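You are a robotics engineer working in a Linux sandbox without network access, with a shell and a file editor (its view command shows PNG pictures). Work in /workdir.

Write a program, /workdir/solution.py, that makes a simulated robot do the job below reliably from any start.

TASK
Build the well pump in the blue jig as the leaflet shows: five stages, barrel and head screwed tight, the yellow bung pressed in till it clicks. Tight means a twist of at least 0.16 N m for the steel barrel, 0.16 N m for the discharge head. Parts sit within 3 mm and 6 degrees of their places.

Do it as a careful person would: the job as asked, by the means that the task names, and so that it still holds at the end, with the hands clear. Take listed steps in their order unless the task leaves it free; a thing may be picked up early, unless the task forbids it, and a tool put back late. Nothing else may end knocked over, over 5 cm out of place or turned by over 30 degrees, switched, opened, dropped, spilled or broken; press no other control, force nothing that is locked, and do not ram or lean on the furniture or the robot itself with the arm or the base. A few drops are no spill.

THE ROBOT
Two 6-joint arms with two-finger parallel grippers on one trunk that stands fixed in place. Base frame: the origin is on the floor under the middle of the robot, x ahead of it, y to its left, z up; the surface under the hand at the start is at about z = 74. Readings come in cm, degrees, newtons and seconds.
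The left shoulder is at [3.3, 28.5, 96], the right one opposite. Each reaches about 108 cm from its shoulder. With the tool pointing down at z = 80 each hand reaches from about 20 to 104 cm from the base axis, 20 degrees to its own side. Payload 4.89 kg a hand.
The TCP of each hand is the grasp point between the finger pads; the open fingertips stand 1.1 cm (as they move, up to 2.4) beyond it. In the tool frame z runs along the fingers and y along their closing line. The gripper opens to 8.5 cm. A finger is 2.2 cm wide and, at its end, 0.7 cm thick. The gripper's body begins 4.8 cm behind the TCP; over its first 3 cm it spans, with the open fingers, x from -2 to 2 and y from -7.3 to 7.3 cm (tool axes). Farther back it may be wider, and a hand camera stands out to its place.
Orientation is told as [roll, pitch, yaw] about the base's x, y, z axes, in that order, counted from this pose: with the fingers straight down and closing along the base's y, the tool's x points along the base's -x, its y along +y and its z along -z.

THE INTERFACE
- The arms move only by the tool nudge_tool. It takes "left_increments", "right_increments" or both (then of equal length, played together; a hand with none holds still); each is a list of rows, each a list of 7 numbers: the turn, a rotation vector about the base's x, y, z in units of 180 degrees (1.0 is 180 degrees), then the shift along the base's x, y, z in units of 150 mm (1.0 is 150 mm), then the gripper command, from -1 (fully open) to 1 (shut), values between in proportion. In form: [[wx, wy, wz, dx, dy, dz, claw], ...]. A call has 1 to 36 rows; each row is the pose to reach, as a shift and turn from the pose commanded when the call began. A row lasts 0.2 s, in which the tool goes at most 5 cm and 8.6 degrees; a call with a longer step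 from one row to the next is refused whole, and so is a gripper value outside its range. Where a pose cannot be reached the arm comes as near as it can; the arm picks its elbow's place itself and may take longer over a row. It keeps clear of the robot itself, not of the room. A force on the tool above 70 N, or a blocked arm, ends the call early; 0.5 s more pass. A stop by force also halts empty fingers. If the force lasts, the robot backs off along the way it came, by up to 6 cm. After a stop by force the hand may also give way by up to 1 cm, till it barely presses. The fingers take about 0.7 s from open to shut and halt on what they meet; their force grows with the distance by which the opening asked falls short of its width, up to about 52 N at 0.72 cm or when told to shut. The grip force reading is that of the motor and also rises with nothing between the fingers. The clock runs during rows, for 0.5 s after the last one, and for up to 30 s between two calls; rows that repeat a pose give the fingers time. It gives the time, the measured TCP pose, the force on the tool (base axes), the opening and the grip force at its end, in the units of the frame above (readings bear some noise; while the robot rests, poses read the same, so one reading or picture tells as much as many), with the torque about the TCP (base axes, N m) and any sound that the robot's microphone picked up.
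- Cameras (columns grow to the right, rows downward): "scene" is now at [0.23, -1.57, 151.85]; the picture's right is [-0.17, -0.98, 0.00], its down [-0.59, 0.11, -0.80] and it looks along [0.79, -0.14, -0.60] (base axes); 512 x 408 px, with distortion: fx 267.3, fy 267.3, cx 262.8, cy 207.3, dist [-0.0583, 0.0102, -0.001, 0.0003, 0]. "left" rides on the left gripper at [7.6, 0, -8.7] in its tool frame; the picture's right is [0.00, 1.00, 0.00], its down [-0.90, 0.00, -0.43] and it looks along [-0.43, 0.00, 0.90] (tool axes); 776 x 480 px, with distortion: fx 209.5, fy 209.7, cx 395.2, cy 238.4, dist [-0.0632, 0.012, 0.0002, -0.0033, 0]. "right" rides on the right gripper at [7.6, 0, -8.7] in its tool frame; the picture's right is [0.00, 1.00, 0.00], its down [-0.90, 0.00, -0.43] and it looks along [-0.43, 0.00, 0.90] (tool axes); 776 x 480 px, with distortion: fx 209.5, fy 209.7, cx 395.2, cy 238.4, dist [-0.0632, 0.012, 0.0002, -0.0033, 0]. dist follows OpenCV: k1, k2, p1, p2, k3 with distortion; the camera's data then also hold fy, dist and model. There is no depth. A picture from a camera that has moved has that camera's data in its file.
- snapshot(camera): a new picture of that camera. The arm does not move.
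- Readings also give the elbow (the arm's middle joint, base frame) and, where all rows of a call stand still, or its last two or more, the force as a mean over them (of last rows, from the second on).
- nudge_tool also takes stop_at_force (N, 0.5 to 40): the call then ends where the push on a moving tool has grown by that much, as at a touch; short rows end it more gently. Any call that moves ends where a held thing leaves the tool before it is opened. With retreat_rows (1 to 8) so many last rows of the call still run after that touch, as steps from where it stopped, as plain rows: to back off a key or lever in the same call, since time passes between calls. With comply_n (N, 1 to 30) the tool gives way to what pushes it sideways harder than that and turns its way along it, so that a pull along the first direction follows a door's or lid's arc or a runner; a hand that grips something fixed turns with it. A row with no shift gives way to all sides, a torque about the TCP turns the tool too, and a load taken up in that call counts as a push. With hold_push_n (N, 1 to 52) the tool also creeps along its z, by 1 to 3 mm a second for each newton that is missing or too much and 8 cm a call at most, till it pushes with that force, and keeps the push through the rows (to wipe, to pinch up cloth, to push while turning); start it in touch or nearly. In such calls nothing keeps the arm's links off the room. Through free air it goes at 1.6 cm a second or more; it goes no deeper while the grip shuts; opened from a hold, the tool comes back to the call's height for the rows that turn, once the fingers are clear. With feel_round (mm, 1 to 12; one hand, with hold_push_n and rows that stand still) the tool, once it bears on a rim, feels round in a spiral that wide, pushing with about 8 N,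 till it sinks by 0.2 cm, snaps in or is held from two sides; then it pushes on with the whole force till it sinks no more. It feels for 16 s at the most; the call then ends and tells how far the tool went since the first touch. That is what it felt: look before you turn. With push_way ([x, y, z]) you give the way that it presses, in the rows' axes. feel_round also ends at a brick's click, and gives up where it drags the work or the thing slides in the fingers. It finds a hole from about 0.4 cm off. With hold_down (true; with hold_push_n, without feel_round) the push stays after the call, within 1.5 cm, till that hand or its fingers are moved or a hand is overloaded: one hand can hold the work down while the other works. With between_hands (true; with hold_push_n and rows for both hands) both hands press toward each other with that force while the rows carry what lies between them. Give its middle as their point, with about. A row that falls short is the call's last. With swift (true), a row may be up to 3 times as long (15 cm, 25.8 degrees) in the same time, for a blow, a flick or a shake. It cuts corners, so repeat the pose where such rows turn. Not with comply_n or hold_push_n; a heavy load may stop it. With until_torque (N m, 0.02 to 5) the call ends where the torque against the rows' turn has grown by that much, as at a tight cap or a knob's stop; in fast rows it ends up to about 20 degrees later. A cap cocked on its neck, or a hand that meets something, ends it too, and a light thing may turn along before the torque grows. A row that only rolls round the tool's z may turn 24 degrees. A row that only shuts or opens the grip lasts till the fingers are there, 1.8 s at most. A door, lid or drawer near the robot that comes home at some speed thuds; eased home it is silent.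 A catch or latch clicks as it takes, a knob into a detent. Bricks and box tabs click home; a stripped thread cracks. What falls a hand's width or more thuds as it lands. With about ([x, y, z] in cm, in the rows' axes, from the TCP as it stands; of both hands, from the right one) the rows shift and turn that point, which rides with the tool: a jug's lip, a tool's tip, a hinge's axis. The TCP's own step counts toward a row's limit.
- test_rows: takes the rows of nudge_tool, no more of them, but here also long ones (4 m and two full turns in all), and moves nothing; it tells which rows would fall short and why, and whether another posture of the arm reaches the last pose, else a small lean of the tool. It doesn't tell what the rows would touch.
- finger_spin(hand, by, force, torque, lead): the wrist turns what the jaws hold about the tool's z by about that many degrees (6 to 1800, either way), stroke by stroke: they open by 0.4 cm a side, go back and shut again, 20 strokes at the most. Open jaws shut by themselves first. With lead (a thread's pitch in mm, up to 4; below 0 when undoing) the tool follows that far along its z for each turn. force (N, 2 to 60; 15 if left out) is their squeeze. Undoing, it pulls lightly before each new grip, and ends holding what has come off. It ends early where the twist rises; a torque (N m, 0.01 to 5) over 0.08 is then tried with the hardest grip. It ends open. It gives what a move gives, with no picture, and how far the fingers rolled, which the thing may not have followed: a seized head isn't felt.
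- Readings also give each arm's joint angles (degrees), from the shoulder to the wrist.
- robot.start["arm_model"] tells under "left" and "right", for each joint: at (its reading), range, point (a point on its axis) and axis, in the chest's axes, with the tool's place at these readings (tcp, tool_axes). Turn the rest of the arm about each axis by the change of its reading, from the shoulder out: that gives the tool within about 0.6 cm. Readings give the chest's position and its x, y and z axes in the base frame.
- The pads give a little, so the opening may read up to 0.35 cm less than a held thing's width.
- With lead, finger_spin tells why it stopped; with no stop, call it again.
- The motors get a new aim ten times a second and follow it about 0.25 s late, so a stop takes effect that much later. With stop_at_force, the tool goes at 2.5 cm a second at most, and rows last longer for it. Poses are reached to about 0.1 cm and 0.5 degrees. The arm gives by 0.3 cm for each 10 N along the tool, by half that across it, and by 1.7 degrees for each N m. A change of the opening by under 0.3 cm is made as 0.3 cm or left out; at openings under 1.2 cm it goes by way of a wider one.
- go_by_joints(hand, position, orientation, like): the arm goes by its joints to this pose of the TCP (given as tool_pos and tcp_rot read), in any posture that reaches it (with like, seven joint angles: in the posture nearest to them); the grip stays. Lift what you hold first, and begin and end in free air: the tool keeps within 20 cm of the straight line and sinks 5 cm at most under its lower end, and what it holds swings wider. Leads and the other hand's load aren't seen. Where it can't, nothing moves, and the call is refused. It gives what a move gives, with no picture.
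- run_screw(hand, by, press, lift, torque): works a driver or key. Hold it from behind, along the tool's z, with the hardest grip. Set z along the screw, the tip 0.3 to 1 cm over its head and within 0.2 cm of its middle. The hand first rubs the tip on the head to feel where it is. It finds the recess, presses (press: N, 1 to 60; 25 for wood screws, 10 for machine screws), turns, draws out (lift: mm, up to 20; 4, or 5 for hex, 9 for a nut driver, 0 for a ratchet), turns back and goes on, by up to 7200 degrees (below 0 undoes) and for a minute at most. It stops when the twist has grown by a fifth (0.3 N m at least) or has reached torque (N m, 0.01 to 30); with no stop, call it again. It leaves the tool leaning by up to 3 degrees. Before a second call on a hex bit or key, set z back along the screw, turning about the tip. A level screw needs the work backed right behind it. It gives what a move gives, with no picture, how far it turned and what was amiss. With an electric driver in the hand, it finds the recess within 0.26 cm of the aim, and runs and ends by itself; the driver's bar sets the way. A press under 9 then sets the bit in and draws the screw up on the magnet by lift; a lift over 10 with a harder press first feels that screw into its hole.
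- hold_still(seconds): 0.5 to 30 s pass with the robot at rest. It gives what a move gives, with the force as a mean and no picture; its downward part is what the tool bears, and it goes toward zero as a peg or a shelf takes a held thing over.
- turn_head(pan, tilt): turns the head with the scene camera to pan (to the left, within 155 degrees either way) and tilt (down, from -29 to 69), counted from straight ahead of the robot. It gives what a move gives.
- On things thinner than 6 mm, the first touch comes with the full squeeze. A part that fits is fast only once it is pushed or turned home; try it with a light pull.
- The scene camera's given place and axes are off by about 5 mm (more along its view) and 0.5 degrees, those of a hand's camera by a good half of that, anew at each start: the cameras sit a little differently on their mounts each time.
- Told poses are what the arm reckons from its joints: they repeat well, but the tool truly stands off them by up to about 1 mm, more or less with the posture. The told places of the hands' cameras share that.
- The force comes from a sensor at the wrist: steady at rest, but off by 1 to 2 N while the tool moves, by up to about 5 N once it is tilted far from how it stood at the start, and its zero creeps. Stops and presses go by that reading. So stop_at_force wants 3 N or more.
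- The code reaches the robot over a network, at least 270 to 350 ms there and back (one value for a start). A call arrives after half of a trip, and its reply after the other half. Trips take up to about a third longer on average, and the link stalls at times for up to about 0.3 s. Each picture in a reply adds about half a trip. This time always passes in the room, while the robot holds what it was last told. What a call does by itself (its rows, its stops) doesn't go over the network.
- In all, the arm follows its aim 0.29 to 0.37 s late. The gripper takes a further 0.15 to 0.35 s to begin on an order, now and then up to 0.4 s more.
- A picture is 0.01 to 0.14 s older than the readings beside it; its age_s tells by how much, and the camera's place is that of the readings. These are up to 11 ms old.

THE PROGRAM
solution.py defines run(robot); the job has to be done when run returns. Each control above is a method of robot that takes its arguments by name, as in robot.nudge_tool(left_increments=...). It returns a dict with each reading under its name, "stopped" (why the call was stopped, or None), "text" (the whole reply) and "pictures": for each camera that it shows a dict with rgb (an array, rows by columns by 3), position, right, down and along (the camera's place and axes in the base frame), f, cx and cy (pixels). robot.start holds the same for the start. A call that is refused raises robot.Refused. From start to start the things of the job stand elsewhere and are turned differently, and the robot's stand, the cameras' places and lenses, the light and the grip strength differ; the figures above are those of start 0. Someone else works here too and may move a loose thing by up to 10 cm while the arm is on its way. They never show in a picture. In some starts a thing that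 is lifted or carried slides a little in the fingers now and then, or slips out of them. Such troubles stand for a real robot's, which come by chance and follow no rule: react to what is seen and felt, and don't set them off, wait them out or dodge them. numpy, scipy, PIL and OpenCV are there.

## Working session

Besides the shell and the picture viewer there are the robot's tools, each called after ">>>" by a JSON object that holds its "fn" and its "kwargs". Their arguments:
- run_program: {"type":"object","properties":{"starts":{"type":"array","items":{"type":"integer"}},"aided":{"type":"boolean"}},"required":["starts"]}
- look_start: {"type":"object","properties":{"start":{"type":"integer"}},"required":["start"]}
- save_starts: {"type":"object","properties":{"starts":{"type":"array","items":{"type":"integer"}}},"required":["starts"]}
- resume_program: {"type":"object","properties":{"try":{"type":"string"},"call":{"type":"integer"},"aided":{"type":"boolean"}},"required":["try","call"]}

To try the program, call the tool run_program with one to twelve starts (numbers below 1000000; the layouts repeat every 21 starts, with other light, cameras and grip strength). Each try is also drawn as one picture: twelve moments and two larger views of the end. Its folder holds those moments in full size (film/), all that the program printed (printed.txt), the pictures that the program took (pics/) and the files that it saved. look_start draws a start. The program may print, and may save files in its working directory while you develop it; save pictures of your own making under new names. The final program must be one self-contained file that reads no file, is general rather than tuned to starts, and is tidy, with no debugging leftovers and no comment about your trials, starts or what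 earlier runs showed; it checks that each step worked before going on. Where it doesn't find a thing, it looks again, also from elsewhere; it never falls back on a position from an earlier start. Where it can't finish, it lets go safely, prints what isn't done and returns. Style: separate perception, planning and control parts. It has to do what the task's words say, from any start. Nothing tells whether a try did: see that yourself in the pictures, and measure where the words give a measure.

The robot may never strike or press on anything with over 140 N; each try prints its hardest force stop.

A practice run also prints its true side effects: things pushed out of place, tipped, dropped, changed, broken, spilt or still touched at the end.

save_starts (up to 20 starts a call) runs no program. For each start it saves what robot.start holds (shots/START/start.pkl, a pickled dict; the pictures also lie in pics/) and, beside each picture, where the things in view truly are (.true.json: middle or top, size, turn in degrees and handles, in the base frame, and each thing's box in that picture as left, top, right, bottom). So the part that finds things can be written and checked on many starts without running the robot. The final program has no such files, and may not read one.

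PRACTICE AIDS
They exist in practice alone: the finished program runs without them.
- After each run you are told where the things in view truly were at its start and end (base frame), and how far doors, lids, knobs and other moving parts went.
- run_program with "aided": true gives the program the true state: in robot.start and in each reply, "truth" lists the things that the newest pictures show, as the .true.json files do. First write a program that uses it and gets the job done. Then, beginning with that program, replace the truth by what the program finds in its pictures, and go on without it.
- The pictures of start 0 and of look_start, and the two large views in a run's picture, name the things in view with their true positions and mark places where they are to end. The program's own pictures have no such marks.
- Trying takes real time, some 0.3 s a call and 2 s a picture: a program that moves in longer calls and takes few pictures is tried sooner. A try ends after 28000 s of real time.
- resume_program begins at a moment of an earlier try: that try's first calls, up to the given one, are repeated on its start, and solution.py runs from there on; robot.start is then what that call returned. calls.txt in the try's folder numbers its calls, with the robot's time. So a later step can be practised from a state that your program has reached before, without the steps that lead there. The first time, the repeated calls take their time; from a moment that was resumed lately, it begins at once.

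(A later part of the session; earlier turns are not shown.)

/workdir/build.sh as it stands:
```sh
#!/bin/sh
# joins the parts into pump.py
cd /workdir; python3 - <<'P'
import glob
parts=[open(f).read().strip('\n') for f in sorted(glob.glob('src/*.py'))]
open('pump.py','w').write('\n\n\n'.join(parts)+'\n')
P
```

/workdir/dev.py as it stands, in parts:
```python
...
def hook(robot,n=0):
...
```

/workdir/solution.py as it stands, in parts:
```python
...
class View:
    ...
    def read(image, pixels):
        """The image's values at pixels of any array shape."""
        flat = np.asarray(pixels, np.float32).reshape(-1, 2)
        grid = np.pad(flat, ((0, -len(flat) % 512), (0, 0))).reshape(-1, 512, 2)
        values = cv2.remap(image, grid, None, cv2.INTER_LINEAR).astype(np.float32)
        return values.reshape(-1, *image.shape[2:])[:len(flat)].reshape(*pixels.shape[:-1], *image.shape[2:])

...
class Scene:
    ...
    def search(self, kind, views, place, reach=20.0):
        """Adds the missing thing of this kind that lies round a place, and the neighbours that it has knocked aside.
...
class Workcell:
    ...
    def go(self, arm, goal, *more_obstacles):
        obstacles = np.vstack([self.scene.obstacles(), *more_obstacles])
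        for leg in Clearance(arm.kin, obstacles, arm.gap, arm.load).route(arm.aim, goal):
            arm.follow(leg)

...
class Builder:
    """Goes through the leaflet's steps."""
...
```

```bash
cd /workdir; for s in 136 138; do echo == $s; ls runs/035_start$s | head; head -3 runs/035_start$s/calls.txt; grep -n -i "70\|force" runs/035_start$s/calls.txt | grep -i "stop" | grep -v "stop_at_force" | head; done
```

```text
== 136
calls.txt
film
film.png
pics
printed.txt
solution.py
1 2.4 s nudge_tool
2 4.7 s nudge_tool
3 7.1 s nudge_tool
== 138
calls.txt
film
film.png
pics
printed.txt
solution.py
1 2.4 s nudge_tool
2 4.8 s nudge_tool
3 7.4 s nudge_tool
```

View /workdir/runs/035_start136/film.png

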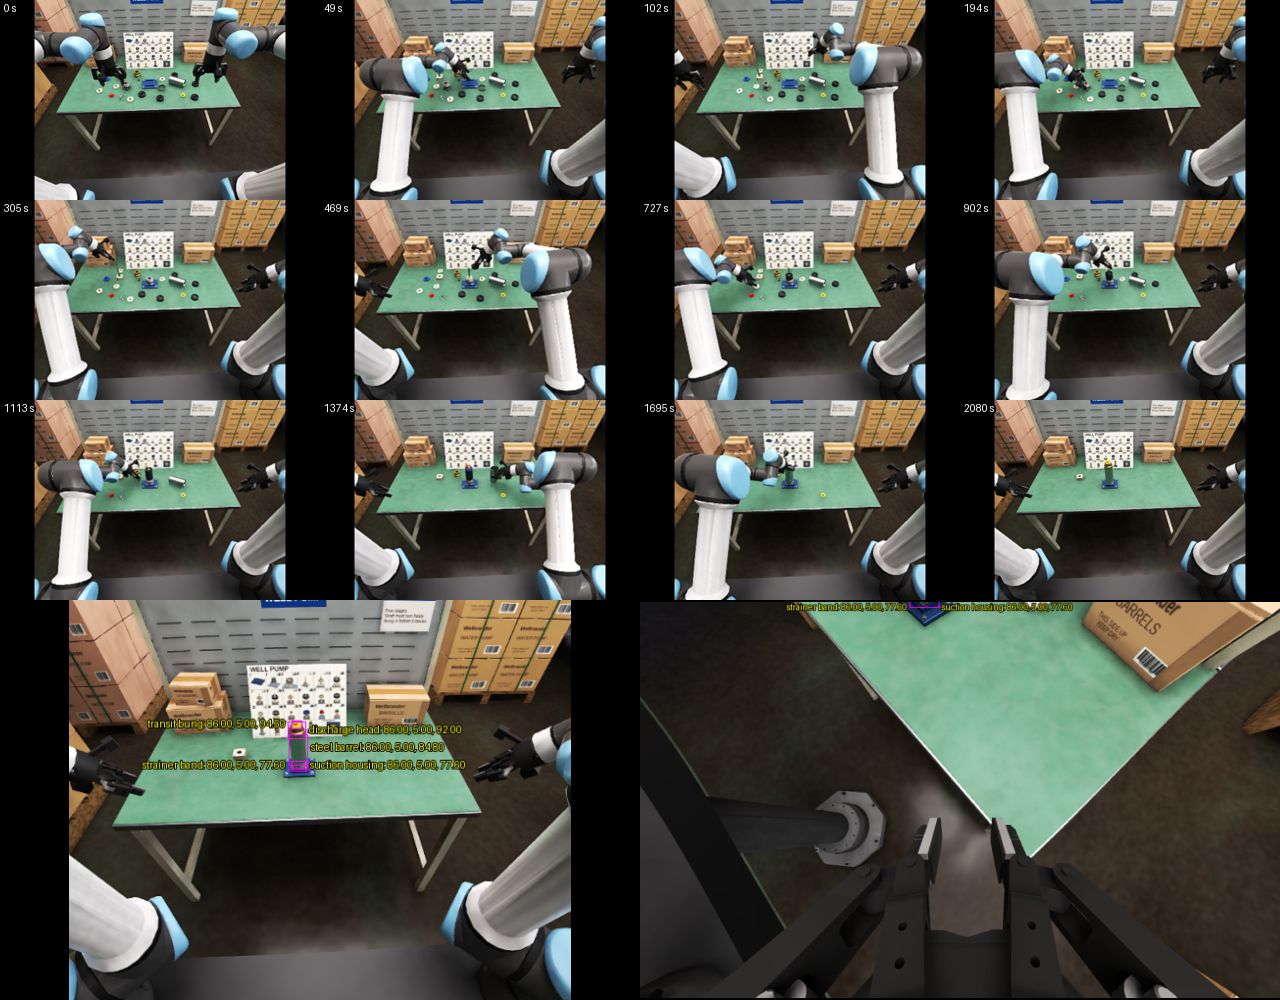

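```bash
cd /workdir && for s in 136 138; do echo == $s; awk '{$1="";$2="";$3="";print}' runs/035_start$s/calls.txt | sort | uniq -c; cat runs/035_start$s/printed.txt; ls runs/035_start$s/pics | wc -l; done; cat src/f_arm.py; cat mkdev.sh
```

```text
== 136
    245    hold_still
    595    nudge_tool
    218    snapshot
The impeller is not in its place.
The steel barrel does not meet its thread.
The steel barrel is tightened with 0.71 N m after 3.01 turns.
The discharge head is tightened with 0.61 N m after 3.00 turns.
The pump is built.
442
== 138
    242    hold_still
    554    nudge_tool
    219    snapshot
The steel barrel is tightened with 0.78 N m after 2.96 turns.
The discharge head is tightened with 0.73 N m after 3.00 turns.
The pump is built.
444
# ======================================================================================
# Control
# ======================================================================================


class Arm:
    """One arm with its hand and camera. Rows count from the commanded pose, of which it keeps book as `aim`."""
    MAX_ROWS = 36
    FULL_GAP = 8.5

    def __init__(self, robot, hand):
        self.robot, self.hand = robot, hand
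        self.reply = robot.start
        self.kin = Kinematics(robot.start, hand)
        self.aim = self.measured
        self.claw = -1.0
        self.mount = np.zeros(6)
        self.load = None
        self.clicks = 0

    @property
    def measured(self):
        rot = Rotation.from_euler("xyz", self.reply[self.hand + "_tcp_rot"], degrees=True).as_matrix()
        return Pose(np.array(self.reply[self.hand + "_tool_pos"], float), rot @ TOOL_DOWN)

    @property
    def part(self):
        """The pose of what the hand holds."""
        return self.measured @ self.load.in_tool

    @property
    def gap(self):
        return self.reply[self.hand + "_finger_gap"]

    @property
    def force(self):
        return np.array(self.reply[self.hand + "_wrist_force"], float)

    @property
    def torque(self):
        return np.array(self.reply[self.hand + "_torque"], float)

    def twist(self, axis):
        """The torque on the tool, in N m, about the upright line through a point."""
        return self.torque[2] + cross((self.measured.pos - axis) / 100, self.force)[2]

    def _take(self, reply):
        self.reply = reply
        self.clicks += any(row.startswith("heard") and ("snap" in row or "click" in row) for row in reply["text"].split("\n"))
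        if self.load and ("left the tool" in (reply.get("stopped") or "") or self.gap < self.load.width - 0.6):
            self.aim = self.measured
            raise Dropped(self)

    def play(self, poses, then_shut=False, **options):
        """Runs the poses as rows. Returns why the motion stopped, or None."""
        for first in range(0, len(poses), self.MAX_ROWS):
            batch = poses[first:first + self.MAX_ROWS]
            rows = [[*map(float, turn_vector(p.rot @ self.aim.rot.T) / 180),
                     *map(float, (p.pos - self.aim.pos) / 15), self.claw] for p in batch]
            if then_shut and first + self.MAX_ROWS >= len(poses):
                self.claw = rows[-1][-1] = 1.0
            self._take(self.robot.nudge_tool(**{self.hand + "_increments": rows}, **options))
            stopped = self.reply["stopped"]
            self.aim = self.measured if stopped or "hold_push_n" in options else batch[-1]
            if stopped:
                return stopped
        return None

    def move(self, goal, step=2.0, swing=6.0):
        """A straight move through free air."""
        self.follow(line(self.aim, goal, step, swing))

    def follow(self, poses):
        stopped = self.play(poses)
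        if stopped:
            raise Trouble(f"the {self.hand} arm was {stopped}")

    def feel(self, goal, step=0.15, force=4.0):
        """A slow straight move that ends at a touch. Returns whether it touched."""
        return bool(self.play(line(self.aim, goal, step, 2.0), stop_at_force=force))

    def rest(self, seconds=0.5):
        self._take(self.robot.hold_still(seconds=seconds))
        self.aim = self.measured

    def open_on_the_way(self, gap):
        self.claw = float(np.clip(1 - 2 * gap / self.FULL_GAP, -1, 1))

    def set_gap(self, gap):
        self.open_on_the_way(gap)
        self.play([self.aim])

    def change_grip(self, gap, poses):
        """Opens the fingers, goes through the poses and shuts them again."""
        self.open_on_the_way(gap)
        self.play([self.aim, *poses, poses[-1], poses[-1]], then_shut=True)

    def look(self):
        self.rest()
        picture = self.robot.snapshot(camera=self.hand)["pictures"][self.hand]
        return View(picture, self.measured, self.gap, self.mount)
#!/bin/sh
# solution.py = the program with the development hooks and the run() given on stdin, in one file
cd /workdir; ./build.sh
{ cat pump.py; cat <<'Q'

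import sys,types,copyreg
pump=types.ModuleType('pump'); pump.__dict__.update(globals()); sys.modules['pump']=pump
for _v in list(globals().values()):
    if isinstance(_v,type) and _v.__module__==Pose.__module__ and _v is not Pose: _v.__module__='pump'
Pose.__module__='pump'
def by_name(n): return [k for k in vars(pump).values() if isinstance(k,Kind) and k.name==n][0]
by_name.__module__='kinds_pickle'; sys.modules['kinds_pickle']=types.ModuleType('kinds_pickle'); sys.modules['kinds_pickle'].by_name=by_name
copyreg.pickle(Kind,lambda k:(by_name,(k.name,)))
Q
grep -v "^import pump,kinds_pickle\|^from pump import\|^sys.path.insert" dev.py; cat; } > solution.py
```

```bash
cd /workdir && cat dev.py; grep -n "^STEPS" -B22 -A22 src/b_shapes.py
```

```text
"""development hooks: logs, saved views, resumable state"""
import sys,pickle,time,inspect,os,traceback
sys.path.insert(0,'/workdir')
import pump,kinds_pickle
from pump import *
np.set_printoptions(precision=2,suppress=True,linewidth=200)
LOG=open('log.txt','w')
def log(*a): print(*a,file=LOG,flush=True)
class Counted:
    def __init__(s,robot,n=0): s.r=robot; s.n=n; s.start=robot.start; s.Refused=robot.Refused; s.truth=None; s.last=None; s.step=-1
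    def __getattr__(s,k):
        f=getattr(s.r,k)
        def g(**kw):
            s.n+=1; r=f(**kw); s.last=r
            if r.get('truth'): s.truth=r['truth']
            known=('time','left_','right_','chest','head pan')
            extra=[l for l in r['text'].split('\n') if l.strip() and not l.startswith(known) and 'joints allow a turn' not in l and 'changed by as much' not in l and k!='snapshot' and len(l)<400]
            if extra: log('   #',s.n,' | '.join(extra)[:420])
            return r
        return g
R=None
def where():
    return '/'.join(f.function for f in inspect.stack(0)[2:6][::-1] if f.function not in ('run','follow','<module>','<listcomp>','_run_code','_run_module_as_main'))
def hook(robot,n=0):
    global R; R=Counted(robot,n)
    play,look=Arm.play,Arm.look
    def play2(a,poses,**o):
        r='EXC'; w=where()
        try: r=play(a,poses,**o); return r
        finally:
            m=a.measured; part=(m@a.load.in_tool).pos if a.load else m.pos
            log('%d t%.0f %s %s n%d'%(R.n,a.reply['time'],a.hand[0],w,len(poses)),'part' if a.load else 'tcp',part,'az %.0f'%azimuth_of(m.axis),'off',m.pos-poses[-1].pos,'F',a.force.round(1),'T',a.torque,'gap',a.gap,a.reply[a.hand+'_grasp_force'],('STOP '+r[11:18]) if r else '')
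    def look2(a):
        v=look(a); d=dict(vars(v)); d['rgb']=cv2.imencode('.png',v.rgb.astype(np.uint8))[1]; d.pop('clear'); d.update(tag=where(),hand=a.hand,load=a.load,truth=R.truth,n=R.n,step=getattr(R,'__dict__').get('step'))
        pickle.dump(d,open('v%04d.pkl'%R.n,'wb')); log(R.n,'LOOK',a.hand[0],d['tag'],'F',a.force.round(1),'T',a.torque,'gap',a.gap); return v
    Arm.play,Arm.look=play2,look2
    return R
def save(obj,name):
    arms=obj.cell.arms.values(); keep=[a.reply for a in arms]
    for a in arms: a.robot=None; a.reply={k:v for k,v in a.reply.items() if k!='pictures'}
    pickle.dump((R.n,obj),open('state_%s.pkl'%name,'wb')); log('STATE',name,R.n)
    for a,k in zip(arms,keep): a.robot=R; a.reply=k
def truth(word,near=None):
    ts=[t for t in R.truth or [] if word in t['name']]
    if near is not None: ts=sorted(ts,key=lambda t:np.linalg.norm(np.array(t['centre'])-near))[:1]
    return [(t['centre'],t['yaw'],t['tilt'],t['foot_top_z'][0]) for t in ts]
def load(robot,run,name):
    n,obj=pickle.load(open('/workdir/runs/%s/state_%s.pkl'%(run,name),'rb')); hook(robot,n)
    for a in obj.cell.arms.values(): a.robot=R
    return obj

def watch(b):
    """logs results and saves states while a Builder works"""
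    B=Builder; do,rel,trace,low,work,put,search=B.do,B.release,B.trace,B.lower,B.work_in,Workcell.put_down,Scene.search
    def do2(s,step):
        i=len(s.scene.pump); R.step=i; save(s,'b%d'%i); t=time.time()
        do(s,step); log('DONE',i,'real %.0f s'%(time.time()-t))
    def rel2(s,arm,step):
        pose=arm.part; ok=rel(s,arm,step)
        log('RESULT',R.step,step.kind.name,arm.hand,'part',pose.pos,ok,truth(step.kind.name[-4:],pose.pos+UP*step.kind.height/2))
        if not ok: print('unseen',R.step,R.n)
        return ok
    def trace2(s,arm,step,place,home):
        save(s,'trace%d_%d'%(R.step,R.n)); before=list(s.scene.things); r=trace(s,arm,step,place,home)
        new=[t for t in s.scene.things if t not in before]
        log('TRACE',R.step,R.n,r); return r
    def search2(s,kind,views,place,reach=20.0):
        pickle.dump((s,kind,place,R.n,len(views),R.truth),open('search_%d.pkl'%R.n,'wb')); before=list(s.things); t0=time.process_time(); r=search(s,kind,views,place,reach)
        new=[t for t in s.things if t not in before]
        log('SEARCH',R.n,kind.name,'r%d %.0fs'%(reach,time.process_time()-t0),[(t.kind.name,t.middle.round(1).tolist(),round(t.pose.tilt),round(azimuth_of(t.pose.axis)),round(float(t.score),2),'T' if t.tumbled else 'S') for t in new],'gone',[t.kind.name for t in before if t not in s.things],truth(kind.name[-4:],r.middle if r else place)); return r
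    def low2(s,arm,step):
        l=low(s,arm,step); log('LEFT',R.step,'%.2f'%l); return l
    def work2(s,arm,step):
        l0=arm.part.pos[2]-step.entered; save(s,'blocked%d_%d'%(R.step,R.n)); l=work(s,arm,step); print('work',R.step,'%.2f>%.2f'%(l0,l)); return l
    def put2(s,arm):
        k=arm.load.kind; lean=arm.load.lean; put(s,arm); log('PUT',k.name,'lean %.0f'%lean,[(t.middle,round(t.pose.tilt)) for t in s.scene.things[-1:]])
    G=Workcell.check_hold.__globals__; held=G['measure_held']
    def held2(kind,view,pose):
        p=held(kind,view,pose)
        if p is None: log('HELD none')
        elif abs((p.pos-pose.pos)@pose.axis)>0.02: log('HELD slid',kind.name,p.pos-pose.pos,round(p.tilt,1),truth(kind.name[-4:],pose.pos))
        return p
    G['measure_held']=held2
    B.do,B.release,B.trace,B.lower,B.work_in,Workcell.put_down,Scene.search=do2,rel2,trace2,low2,work2,put2,search2
def start_number():
    import re; m=re.search(r'start(\d+)',os.getcwd()); return int(m.group(1)) if m else None
def let_slip(a,poses,share,play=None):
    """opens the fingers part of the way through a move, to practise the recovery"""
    play=play or Arm.play; k=int(len(poses)*share); load,a.load=a.load,None
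    if k: play(a,poses[:k])
    a.open_on_the_way(load.width+0.7); play(a,(poses[k:]+[poses[-1]]*3)[:3]); a.claw=1.0; play(a,[a.aim]); a.load=load
    log('INJECTED',load.kind.name,a.part.pos,'tilt %.0f'%a.part.tilt); raise Dropped(a)
def inject(plan):
    """plan: {step: (which move after the grip, share)}"""
    follow,count=Arm.follow,Workcell.count_as_held; st={'k':0}
    def count2(s,arm,load): st['k']=0; count(s,arm,load)
    def follow2(a,poses):
        if a.load and R.step in plan:
            st['k']+=1
            if st['k']>plan[R.step][0]: let_slip(a,poses,plan.pop(R.step)[1])
        follow(a,poses)
    Arm.follow,Workcell.count_as_held=follow2,count2
def go(b,first=None,last=20):
    watch(b)
    try:
        if first is None: b.cell.look_round()
        elif first: first()
        for step in STEPS[len(b.scene.pump):last]: b.make_way(); b.do(step)
        print('BUILT')
    except (Trouble,R.Refused) as e:
        log(traceback.format_exc()); print('STOPPED',R.n,b.scene and len(b.scene.pump),e); save(b,'stopped')
    except Exception as e:
        log(traceback.format_exc()); print('ERROR',R.n,traceback.format_exc()[-400:]); save(b,'stopped'); return
    b.finish()
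229-
230-    seat: the height of the part's foot over the pocket's floor when it is home.
231-    guide: the part of the pump by which it is aimed. push: the hardest push that it may need.
232-    key: the angle after which its square or hexagon fits again.
233-    catch: how far over its seat it first meets its thread or its snap.
234-    tight_below: the height of its foot below which a push fit has it, so that it must not be pulled.
235-    """
236-    kind: Kind
237-    seat: float
238-    guide: Kind
239-    push: float = 8.0
240-    key: float = 0.0
241-    catch: float = 0.0
242-    tight_below: float = 0.0
243-
244-    @property
245-    def entered(self):
246-        """The height of the part's foot when it has gone as far as a plain push takes it."""
247-        return POCKET_FLOOR + self.seat + self.catch
248-
249-
250-STAGE, THREAD_LENGTH, THREAD_LEAD = 1.7, 0.45, 0.15
251:STEPS = (Step(HOUSING, 0.0, JIG, 12.0, 90.0), Step(BAND, 1.6, HOUSING), Step(SHAFT, 1.2, HOUSING),
252-         *(step for k in range(5) for step in (Step(IMPELLER, 5.2 + STAGE * k, SHAFT, 34.0, 60.0, tight_below=13.1),
253-                                               Step(DIFFUSER, 5.0 + STAGE * k, IMPELLER, 12.0))),
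254-         Step(BUSH, 13.6, SHAFT, 25.0, tight_below=14.6), Step(SEAT, 13.5, SHAFT, 25.0, tight_below=14.5),
255-         Step(POPPET, 14.7, SEAT, 12.0), Step(SPRING, 15.2, POPPET), Step(BARREL, 3.7, SEAT, 10.0, catch=THREAD_LENGTH),
256-         Step(HEAD, 14.8, BARREL, 10.0, catch=THREAD_LENGTH), Step(BUNG, 18.5, HEAD, 4.0, catch=0.12))
```

```bash
cd /workdir && ./mkdev.sh <<'P'
def run(robot):
    b=Builder(hook(robot)); go(b)
P
python3 -c "import ast;ast.parse(open('/workdir/solution.py').read());print('ok')"; df -h /workdir | tail -1
```

```text
ok
/dev/vda        252G   12G   70G  15% /
```

>>> {"fn": "run_program", "kwargs": {"starts": [136,138,39,169,170,171,172,173,174], "aided": true}}

```text
start 136: the program ran to its end; ended at 1947 s after 992 calls; force stops 1, the hardest at 70 N; side effects: none; picture: runs/036_start136/film.png
truly, at the start (base frame, cm): suction housing middle [82.4, 22.9, 76.6], turned -31.0 degrees; strainer band middle [80.3, -4.4, 75.0], turned 62.0 degrees; pump shaft middle [94.5, 30.0, 81.4], turned -90.0 degrees; stage impeller middle [91.4, -5.3, 74.8], turned -1.0 degrees; stage diffuser middle [74.1, 10.7, 75.0], turned -48.0 degrees; stage impeller middle [80.2, 43.8, 74.8], turned 167.0 degrees; stage diffuser middle [69.4, -2.6, 75.0], turned -83.0 degrees; stage impeller middle [70.0, 19.0, 74.8], turned 178.0 degrees; stage diffuser middle [95.8, -16.0, 75.0], turned -98.0 degrees; stage impeller middle [105.0, 31.6, 74.8], turned 11.0 degrees; stage diffuser middle [83.7, -31.4, 75.0], turned -20.0 degrees; stage impeller middle [84.5, 31.5, 74.8], turned -80.0 degrees; stage diffuser middle [69.3, -27.9, 75.0], turned -49.0 degrees; bronze bush middle [90.9, 14.1, 74.7], turned -74.0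 degrees; valve seat middle [94.0, 41.2, 75.0], turned 95.0 degrees; valve poppet middle [74.5, 33.3, 74.9], turned 102.0 degrees
truly, at the end (base frame, cm): suction housing middle [86.0, 5.0, 77.6], turned -1.0 degrees; strainer band middle [86.0, 4.9, 77.6], turned 88.0 degrees; valve poppet middle [86.0, 4.9, 90.6], turned 82.0 degrees; valve spring middle [86.0, 4.9, 91.0], turned -44.0 degrees; steel barrel middle [86.0, 5.0, 84.8], turned 122.0 degrees; discharge head middle [86.0, 5.0, 92.0], turned 48.0 degrees; transit bung middle [86.0, 5.0, 94.5], turned -110.0 degrees
work 8 0.23>-0.27
The steel barrel does not meet its thread.
The steel barrel is tightened with 0.59 N m after 3.00 turns.
The discharge head is tightened with 0.76 N m after 3.00 turns.
BUILT

start 138: the program ran to its end; ended at 1768 s after 961 calls; force stops 0; side effects: none; picture: runs/036_start138/film.png
truly, at the start (base frame, cm): suction housing middle [73.5, 17.3, 76.6], turned -86.0 degrees; strainer band middle [76.8, 5.4, 75.0], turned -39.0 degrees; pump shaft middle [94.5, 35.0, 81.4], turned -90.0 degrees; stage impeller middle [70.7, 27.3, 74.8], turned 111.0 degrees; stage diffuser middle [87.3, -2.5, 75.0], turned -117.0 degrees; stage impeller middle [98.0, 5.1, 74.8], turned 175.0 degrees; stage diffuser middle [66.6, 7.3, 75.0], turned 53.0 degrees; stage impeller middle [79.1, 39.2, 74.8], turned -88.0 degrees; stage diffuser middle [75.5, -30.8, 75.0], turned -155.0 degrees; stage impeller middle [92.2, 45.7, 74.8], turned -125.0 degrees; stage diffuser middle [84.9, -31.5, 75.0], turned 169.0 degrees; stage impeller middle [101.7, 48.9, 74.8], turned -125.0 degrees; stage diffuser middle [76.7, -19.3, 75.0], turned 32.0 degrees;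 bronze bush middle [94.7, 24.3, 74.7], turned -95.0 degrees; valve seat middle [87.3, 27.6, 75.0], turned -58.0 degrees; valve poppet middle [79.3, 48.3, 74.9], turned 27.0 degrees
truly, at the end (base frame, cm): suction housing middle [86.0, 10.0, 77.6], turned -91.0 degrees; strainer band middle [86.0, 10.0, 77.6], turned 23.0 degrees; stage diffuser middle [85.9, 10.0, 87.7], turned -113.0 degrees; stage diffuser middle [86.0, 9.9, 81.0], turned 60.0 degrees; stage diffuser middle [85.9, 10.0, 82.7], turned -132.0 degrees; stage diffuser middle [86.0, 9.9, 86.0], turned -167.0 degrees; stage diffuser middle [85.9, 10.0, 84.3], turned 44.0 degrees; valve seat middle [85.9, 10.0, 89.5], turned -81.0 degrees; valve poppet middle [85.9, 9.9, 90.6], turned -2.0 degrees; valve spring middle [85.9, 9.9, 91.0], turned 131.0 degrees; steel barrel middle [86.0, 10.0, 84.8], turned -108.0 degrees; discharge head middle [86.0, 10.0, 92.0], turned 5.0 degrees; transit bung middle [86.0, 10.0, 94.5], turned 59.0 degrees
The steel barrel is tightened with 0.68 N m after 3.01 turns.
The discharge head is tightened with 0.94 N m after 3.01 turns.
BUILT

start 39: the program ran to its end; ended at 1886 s after 986 calls; force stops 0; side effects: none; picture: runs/036_start39/film.png
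truly, at the start (base frame, cm): suction housing middle [66.7, -3.6, 76.6], turned -165.0 degrees; strainer band middle [78.0, -12.6, 75.0], turned -61.0 degrees; pump shaft middle [94.5, 30.0, 81.4], turned -90.0 degrees; stage impeller middle [102.3, 40.7, 74.8], turned -119.0 degrees; stage diffuser middle [74.1, 11.2, 75.0], turned -163.0 degrees; stage impeller middle [73.0, 28.9, 74.8], turned 125.0 degrees; stage diffuser middle [74.7, -37.5, 75.0], turned 128.0 degrees; stage impeller middle [85.7, 33.3, 74.8], turned -145.0 degrees; stage diffuser middle [86.6, -20.8, 75.0], turned -87.0 degrees; stage impeller middle [86.3, 43.9, 74.8], turned -15.0 degrees; stage diffuser middle [98.4, -31.6, 75.0], turned 14.0 degrees; stage impeller middle [101.1, 30.7, 74.8], turned 0.0 degrees; stage diffuser middle [72.9, -23.0, 75.0], turned -110.0 degrees; bronze bush middle [101.7, 17.3, 74.7], turned -145.0 degrees; valve seat middle [92.5, 19.7, 75.0], turned 18.0 degrees; valve poppet middle [83.1, 26.4, 74.9], turned 86.0 degrees
truly, at the end (base frame, cm): suction housing middle [86.0, 5.0, 77.6], turned 179.0 degrees; strainer band middle [86.0, 4.9, 77.6], turned -52.0 degrees; valve poppet middle [86.0, 5.0, 90.6], turned 70.0 degrees; valve spring middle [86.0, 5.0, 91.0], turned -45.0 degrees; steel barrel middle [86.0, 5.0, 84.8], turned -93.0 degrees; discharge head middle [86.0, 5.0, 92.0], turned 138.0 degrees; transit bung middle [86.0, 5.0, 94.5], turned -141.0 degrees
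work 5 6.06>-0.02
The steel barrel is tightened with 0.55 N m after 3.01 turns.
The discharge head is tightened with 0.57 N m after 3.00 turns.
BUILT

start 169: the program ran to its end; ended at 2003 s after 1019 calls; force stops 0; side effects: none; picture: runs/036_start169/film.png
truly, at the start (base frame, cm): suction housing middle [88.2, -9.5, 76.6], turned 162.0 degrees; strainer band middle [77.8, -6.0, 75.0], turned -147.0 degrees; pump shaft middle [94.5, 30.0, 81.4], turned -90.0 degrees; stage impeller middle [72.1, 17.5, 74.8], turned -35.0 degrees; stage diffuser middle [68.1, -4.4, 75.0], turned -135.0 degrees; stage impeller middle [85.3, 22.4, 74.8], turned -180.0 degrees; stage diffuser middle [76.7, -19.3, 75.0], turned -57.0 degrees; stage impeller middle [80.7, 31.0, 74.8], turned -9.0 degrees; stage diffuser middle [85.7, -40.8, 75.0], turned -53.0 degrees; stage impeller middle [95.3, 48.1, 74.8], turned -29.0 degrees; stage diffuser middle [65.3, -18.2, 75.0], turned -158.0 degrees; stage impeller middle [90.1, 37.2, 74.8], turned -159.0 degrees; stage diffuser middle [70.2, -33.3, 75.0], turned 79.0 degrees; bronze bush middle [65.3, 24.4, 74.7], turned 164.0 degrees; valve seat middle [96.7, 19.4, 75.0], turned 52.0 degrees; valve poppet middle [103.9, 38.2, 74.9], turned 111.0 degrees
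truly, at the end (base frame, cm): suction housing middle [86.0, 5.0, 77.6], turned 179.0 degrees; strainer band middle [86.1, 5.0, 77.6], turned -151.0 degrees; valve poppet middle [86.1, 5.0, 90.6], turned 95.0 degrees; valve spring middle [86.2, 5.0, 91.0], turned -164.0 degrees; steel barrel middle [86.0, 5.0, 84.8], turned -100.0 degrees; discharge head middle [86.0, 5.0, 92.0], turned -42.0 degrees; transit bung middle [86.0, 5.0, 94.5], turned 4.0 degrees
work 14 0.21>-0.11
work 15 0.26>-0.01
The steel barrel does not meet its thread.
work 17 10.50>-0.01
The steel barrel is tightened with 0.84 N m after 2.97 turns.
The discharge head is tightened with 0.63 N m after 3.00 turns.
BUILT

start 170: the program ran to its end; ended at 1869 s after 956 calls; force stops 0; side effects: none; picture: runs/036_start170/film.png
truly, at the start (base frame, cm): suction housing middle [88.6, 15.7, 76.6], turned -175.0 degrees; strainer band middle [75.3, 3.6, 75.0], turned -91.0 degrees; pump shaft middle [94.5, 25.0, 81.4], turned -90.0 degrees; stage impeller middle [77.0, 12.4, 74.8], turned -60.0 degrees; stage diffuser middle [86.7, -26.0, 75.0], turned -155.0 degrees; stage impeller middle [72.5, -3.9, 74.8], turned -180.0 degrees; stage diffuser middle [72.4, -39.7, 75.0], turned -24.0 degrees; stage impeller middle [94.8, 40.2, 74.8], turned 85.0 degrees; stage diffuser middle [77.7, -21.3, 75.0], turned -92.0 degrees; stage impeller middle [72.5, 31.5, 74.8], turned 88.0 degrees; stage diffuser middle [89.8, -34.7, 75.0], turned 97.0 degrees; stage impeller middle [83.9, 48.1, 74.8], turned -74.0 degrees; stage diffuser middle [99.6, -25.6, 75.0], turned -85.0 degrees; bronze bush middle [97.9, 45.7, 74.7], turned -150.0 degrees; valve seat middle [83.9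, 30.6, 75.0], turned -94.0 degrees; valve poppet middle [67.9, 21.4, 74.9], turned 80.0 degrees
truly, at the end (base frame, cm): suction housing middle [86.0, 0.0, 77.6], turned 179.0 degrees; strainer band middle [86.0, 0.0, 77.6], turned -106.0 degrees; valve seat middle [85.9, 0.0, 89.5], turned -115.0 degrees; valve poppet middle [85.9, 0.0, 90.6], turned 69.0 degrees; valve spring middle [85.9, 0.0, 91.0], turned -51.0 degrees; steel barrel middle [86.0, 0.0, 84.8], turned -126.0 degrees; discharge head middle [86.0, 0.0, 92.0], turned 89.0 degrees; transit bung middle [86.0, 0.0, 94.5], turned -7.0 degrees
work 14 0.26>-0.22
The steel barrel is tightened with 0.57 N m after 3.01 turns.
The discharge head is tightened with 0.70 N m after 3.01 turns.
BUILT

start 171: the program ran to its end; ended at 1915 s after 988 calls; force stops 0; side effects: none; picture: runs/036_start171/film.png
truly, at the start (base frame, cm): suction housing middle [78.8, 18.3, 76.6], turned 82.0 degrees; strainer band middle [97.6, -11.5, 75.0], turned 82.0 degrees; pump shaft middle [94.5, 25.0, 81.4], turned -90.0 degrees; stage impeller middle [65.2, -10.2, 74.8], turned -12.0 degrees; stage diffuser middle [84.0, -27.4, 75.0], turned 18.0 degrees; stage impeller middle [68.6, 37.1, 74.8], turned -124.0 degrees; stage diffuser middle [66.6, -37.3, 75.0], turned -45.0 degrees; stage impeller middle [75.8, 28.5, 74.8], turned 4.0 degrees; stage diffuser middle [67.3, 3.5, 75.0], turned 173.0 degrees; stage impeller middle [89.8, 19.8, 74.8], turned -88.0 degrees; stage diffuser middle [87.6, -37.0, 75.0], turned -122.0 degrees; stage impeller middle [78.1, 9.1, 74.8], turned 77.0 degrees; stage diffuser middle [68.0, -24.3, 75.0], turned 0.0 degrees; bronze bush middle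 [73.7, 2.8, 74.7], turned -105.0 degrees; valve seat middle [96.3, 12.4, 75.0], turned -10.0 degrees; valve poppet middle [88.6, 12.6, 74.9], turned 53.0 degrees
truly, at the end (base frame, cm): suction housing middle [86.0, 0.0, 77.6], turned 89.0 degrees; strainer band middle [86.1, 0.0, 77.6], turned 90.0 degrees; valve seat middle [86.0, 0.0, 89.5], turned -51.0 degrees; valve poppet middle [86.0, -0.1, 90.6], turned 38.0 degrees; valve spring middle [86.1, -0.1, 91.0], turned 43.0 degrees; steel barrel middle [86.0, 0.0, 84.8], turned -124.0 degrees; discharge head middle [86.0, 0.0, 92.0], turned -142.0 degrees; transit bung middle [86.0, 0.0, 94.5], turned 84.0 degrees
work 17 10.49>10.44
The steel barrel is tightened with 0.52 N m after 3.00 turns.
The discharge head is tightened with 0.56 N m after 3.02 turns.
BUILT

start 172: the program ran to its end; ended at 1820 s after 943 calls; force stops 0; side effects: none; picture: runs/036_start172/film.png
truly, at the start (base frame, cm): suction housing middle [95.9, 4.3, 76.6], turned 89.0 degrees; strainer band middle [66.9, 8.8, 75.0], turned 39.0 degrees; pump shaft middle [94.5, 30.0, 81.4], turned -90.0 degrees; stage impeller middle [81.7, -12.3, 74.8], turned -103.0 degrees; stage diffuser middle [98.2, -39.8, 75.0], turned -161.0 degrees; stage impeller middle [85.1, 47.9, 74.8], turned 12.0 degrees; stage diffuser middle [72.5, -16.8, 75.0], turned -94.0 degrees; stage impeller middle [67.9, 28.5, 74.8], turned 23.0 degrees; stage diffuser middle [65.9, -41.5, 75.0], turned -41.0 degrees; stage impeller middle [81.0, 33.8, 74.8], turned -136.0 degrees; stage diffuser middle [66.8, -7.9, 75.0], turned -115.0 degrees; stage impeller middle [73.7, 44.8, 74.8], turned 144.0 degrees; stage diffuser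 middle [85.9, -24.8, 75.0], turned -37.0 degrees; bronze bush middle [77.5, 18.8, 74.7], turned -30.0 degrees; valve seat middle [85.0, 21.8, 75.0], turned -31.0 degrees; valve poppet middle [95.0, 15.9, 74.9], turned -32.0 degrees
truly, at the end (base frame, cm): suction housing middle [86.0, 5.0, 77.6], turned 89.0 degrees; strainer band middle [86.1, 4.9, 77.6], turned 41.0 degrees; stage diffuser middle [85.9, 4.9, 86.0], turned -137.0 degrees; stage diffuser middle [86.0, 4.9, 84.3], turned -79.0 degrees; stage diffuser middle [86.0, 4.9, 81.0], turned -11.0 degrees; stage diffuser middle [86.0, 4.9, 82.7], turned -124.0 degrees; stage diffuser middle [85.9, 4.9, 87.7], turned -69.0 degrees; valve seat middle [86.0, 4.9, 89.5], turned -47.0 degrees; valve poppet middle [85.9, 4.9, 90.6], turned -48.0 degrees; valve spring middle [85.9, 4.9, 91.0], turned 51.0 degrees; steel barrel middle [86.0, 5.0, 84.8], turned -111.0 degrees; discharge head middle [86.0, 5.0, 92.0], turned 93.0 degrees; transit bung middle [86.0, 5.0, 94.5], turned 37.0 degrees
work 17 10.48>-0.01
The steel barrel is tightened with 0.73 N m after 2.97 turns.
The discharge head is tightened with 0.90 N m after 3.01 turns.
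BUILT

start 173: the program ran to its end; ended at 2020 s after 987 calls; force stops 0; side effects: none; picture: runs/036_start173/film.png
truly, at the start (base frame, cm): suction housing middle [96.2, 37.0, 76.6], turned 7.0 degrees; strainer band middle [68.1, -9.2, 75.0], turned 67.0 degrees; pump shaft middle [94.5, 25.0, 81.4], turned -90.0 degrees; stage impeller middle [74.6, -0.3, 74.8], turned -101.0 degrees; stage diffuser middle [96.0, -2.9, 75.0], turned -116.0 degrees; stage impeller middle [104.4, 29.9, 74.8], turned 98.0 degrees; stage diffuser middle [105.2, -25.3, 75.0], turned 137.0 degrees; stage impeller middle [76.2, 10.1, 74.8], turned -27.0 degrees; stage diffuser middle [83.4, -13.2, 75.0], turned -28.0 degrees; stage impeller middle [85.3, 33.5, 74.8], turned 95.0 degrees; stage diffuser middle [66.1, 2.4, 75.0], turned -77.0 degrees; stage impeller middle [66.6, 30.0, 74.8], turned 21.0 degrees; stage diffuser middle [92.4, -31.3, 75.0], turned 77.0 degrees; bronze bush middle [69.6, 37.4, 74.7], turned -92.0 degrees; valve seat middle [87.6, 17.7, 75.0], turned 105.0 degrees; valve poppet middle [65.4, 44.6, 74.9], turned -160.0 degrees
truly, at the end (base frame, cm): suction housing middle [86.0, 0.0, 77.6], turned -1.0 degrees; strainer band middle [86.0, 0.0, 77.6], turned 66.0 degrees; stage diffuser middle [86.0, 0.0, 87.7], turned -129.0 degrees; stage diffuser middle [86.0, 0.0, 86.0], turned 154.0 degrees; stage diffuser middle [86.0, 0.0, 82.7], turned -22.0 degrees; stage diffuser middle [86.0, 0.0, 81.0], turned -74.0 degrees; stage diffuser middle [86.0, 0.0, 84.3], turned 97.0 degrees; valve seat middle [86.0, 0.0, 89.5], turned 78.0 degrees; valve poppet middle [86.0, 0.0, 90.6], turned 169.0 degrees; valve spring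 middle [86.0, 0.1, 91.0], turned -37.0 degrees; steel barrel middle [86.0, 0.0, 84.8], turned -113.0 degrees; discharge head middle [86.0, 0.0, 92.0], turned -37.0 degrees; transit bung middle [86.0, 0.0, 94.5], turned -93.0 degrees
The steel barrel does not meet its thread.
The steel barrel is tightened with 1.02 N m after 3.01 turns.
The discharge head is tightened with 0.51 N m after 2.98 turns.
BUILT

start 174: the program ran to its end; ended at 1724 s after 919 calls; force stops 0; side effects: none; picture: runs/036_start174/film.png
truly, at the start (base frame, cm): suction housing middle [90.1, 1.6, 76.6], turned 17.0 degrees; strainer band middle [78.1, -26.8, 75.0], turned 140.0 degrees; pump shaft middle [94.5, 15.0, 81.4], turned -90.0 degrees; stage impeller middle [75.4, 25.5, 74.8], turned 161.0 degrees; stage diffuser middle [67.3, -22.5, 75.0], turned 113.0 degrees; stage impeller middle [85.1, 24.4, 74.8], turned 147.0 degrees; stage diffuser middle [89.9, -29.8, 75.0], turned -41.0 degrees; stage impeller middle [97.6, 33.5, 74.8], turned 164.0 degrees; stage diffuser middle [100.7, -30.4, 75.0], turned -93.0 degrees; stage impeller middle [84.2, 36.3, 74.8], turned 37.0 degrees; stage diffuser middle [71.3, -40.2, 75.0], turned 115.0 degrees; stage impeller middle [70.8, 9.8, 74.8], turned -79.0 degrees; stage diffuser middle [95.0, -47.9, 75.0], turned 120.0 degrees; bronze bush middle [79.9, 1.6, 74.7], turned 48.0 degrees; valve seat middle [95.5, -19.4, 75.0], turned 102.0 degrees; valve poppet middle [78.4, 7.3, 74.9], turned 174.0 degrees
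truly, at the end (base frame, cm): suction housing middle [86.0, -10.0, 77.6], turned -1.0 degrees; strainer band middle [86.0, -10.0, 77.6], turned 149.0 degrees; stage diffuser middle [86.0, -10.0, 81.0], turned 116.0 degrees; stage diffuser middle [86.0, -10.0, 84.3], turned -29.0 degrees; stage diffuser middle [86.0, -10.0, 87.7], turned -82.0 degrees; stage diffuser middle [86.0, -10.0, 82.7], turned 134.0 degrees; stage diffuser middle [86.0, -10.0, 86.0], turned 143.0 degrees; valve seat middle [86.0, -10.0, 89.5], turned 107.0 degrees; valve poppet middle [86.0, -9.9, 90.6], turned 164.0 degrees; valve spring middle [86.0, -9.9, 91.0], turned -61.0 degrees; steel barrel middle [86.0, -10.0, 84.8], turned -120.0 degrees; discharge head middle [86.0, -10.0, 92.0], turned 129.0 degrees; transit bung middle [86.0, -10.0, 94.5], turned 1.0 degrees
The steel barrel is tightened with 0.64 N m after 3.00 turns.
The discharge head is tightened with 0.73 N m after 3.01 turns.
BUILT
```

```bash
cd /workdir && cp tmp/pump_035.py solution.py; grep -n "^   #" runs/036_start136/log.txt | grep -i "70\|overload\|above" | head; python3 - <<'E'
import re,glob
for f in sorted(glob.glob('/workdir/runs/036_*/log.txt')):
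    big=[]
    for l in open(f):
        m=re.search(r'F \[\s*([-\d.]+)\s+([-\d.]+)\s+([-\d.]+)\s*\]',l)
        if m:
            F=sum(float(x)**2 for x in m.groups())**.5
            if F>45: big.append((round(F),l.split()[0],l.split()[3][-40:]))
    print(f[14:26],big)
E
```

```text
813:   # 960 stops so far: 1, the hardest at 70 N | stopped in row 1 (right hand): the force on the tool passed its limit at 70 N (the readings are from after the stop); the commanded pose is now the measured one
815:   # 961 stops so far: 1, the hardest at 70 N
816:   # 962 stops so far: 1, the hardest at 70 N
818:   # 963 stops so far: 1, the hardest at 70 N
820:   # 965 stops so far: 1, the hardest at 70 N
822:   # 966 stops so far: 1, the hardest at 70 N
824:   # 967 stops so far: 1, the hardest at 70 N
826:   # 969 stops so far: 1, the hardest at 70 N
828:   # 970 stops so far: 1, the hardest at 70 N
830:   # 972 stops so far: 1, the hardest at 70 N
036_start136 []
036_start138 []
036_start169 []
036_start170 []
036_start171 [(49, '979', 'fit/press/move')]
036_start172 []
036_start173 []
036_start174 []
036_start39/ []
```

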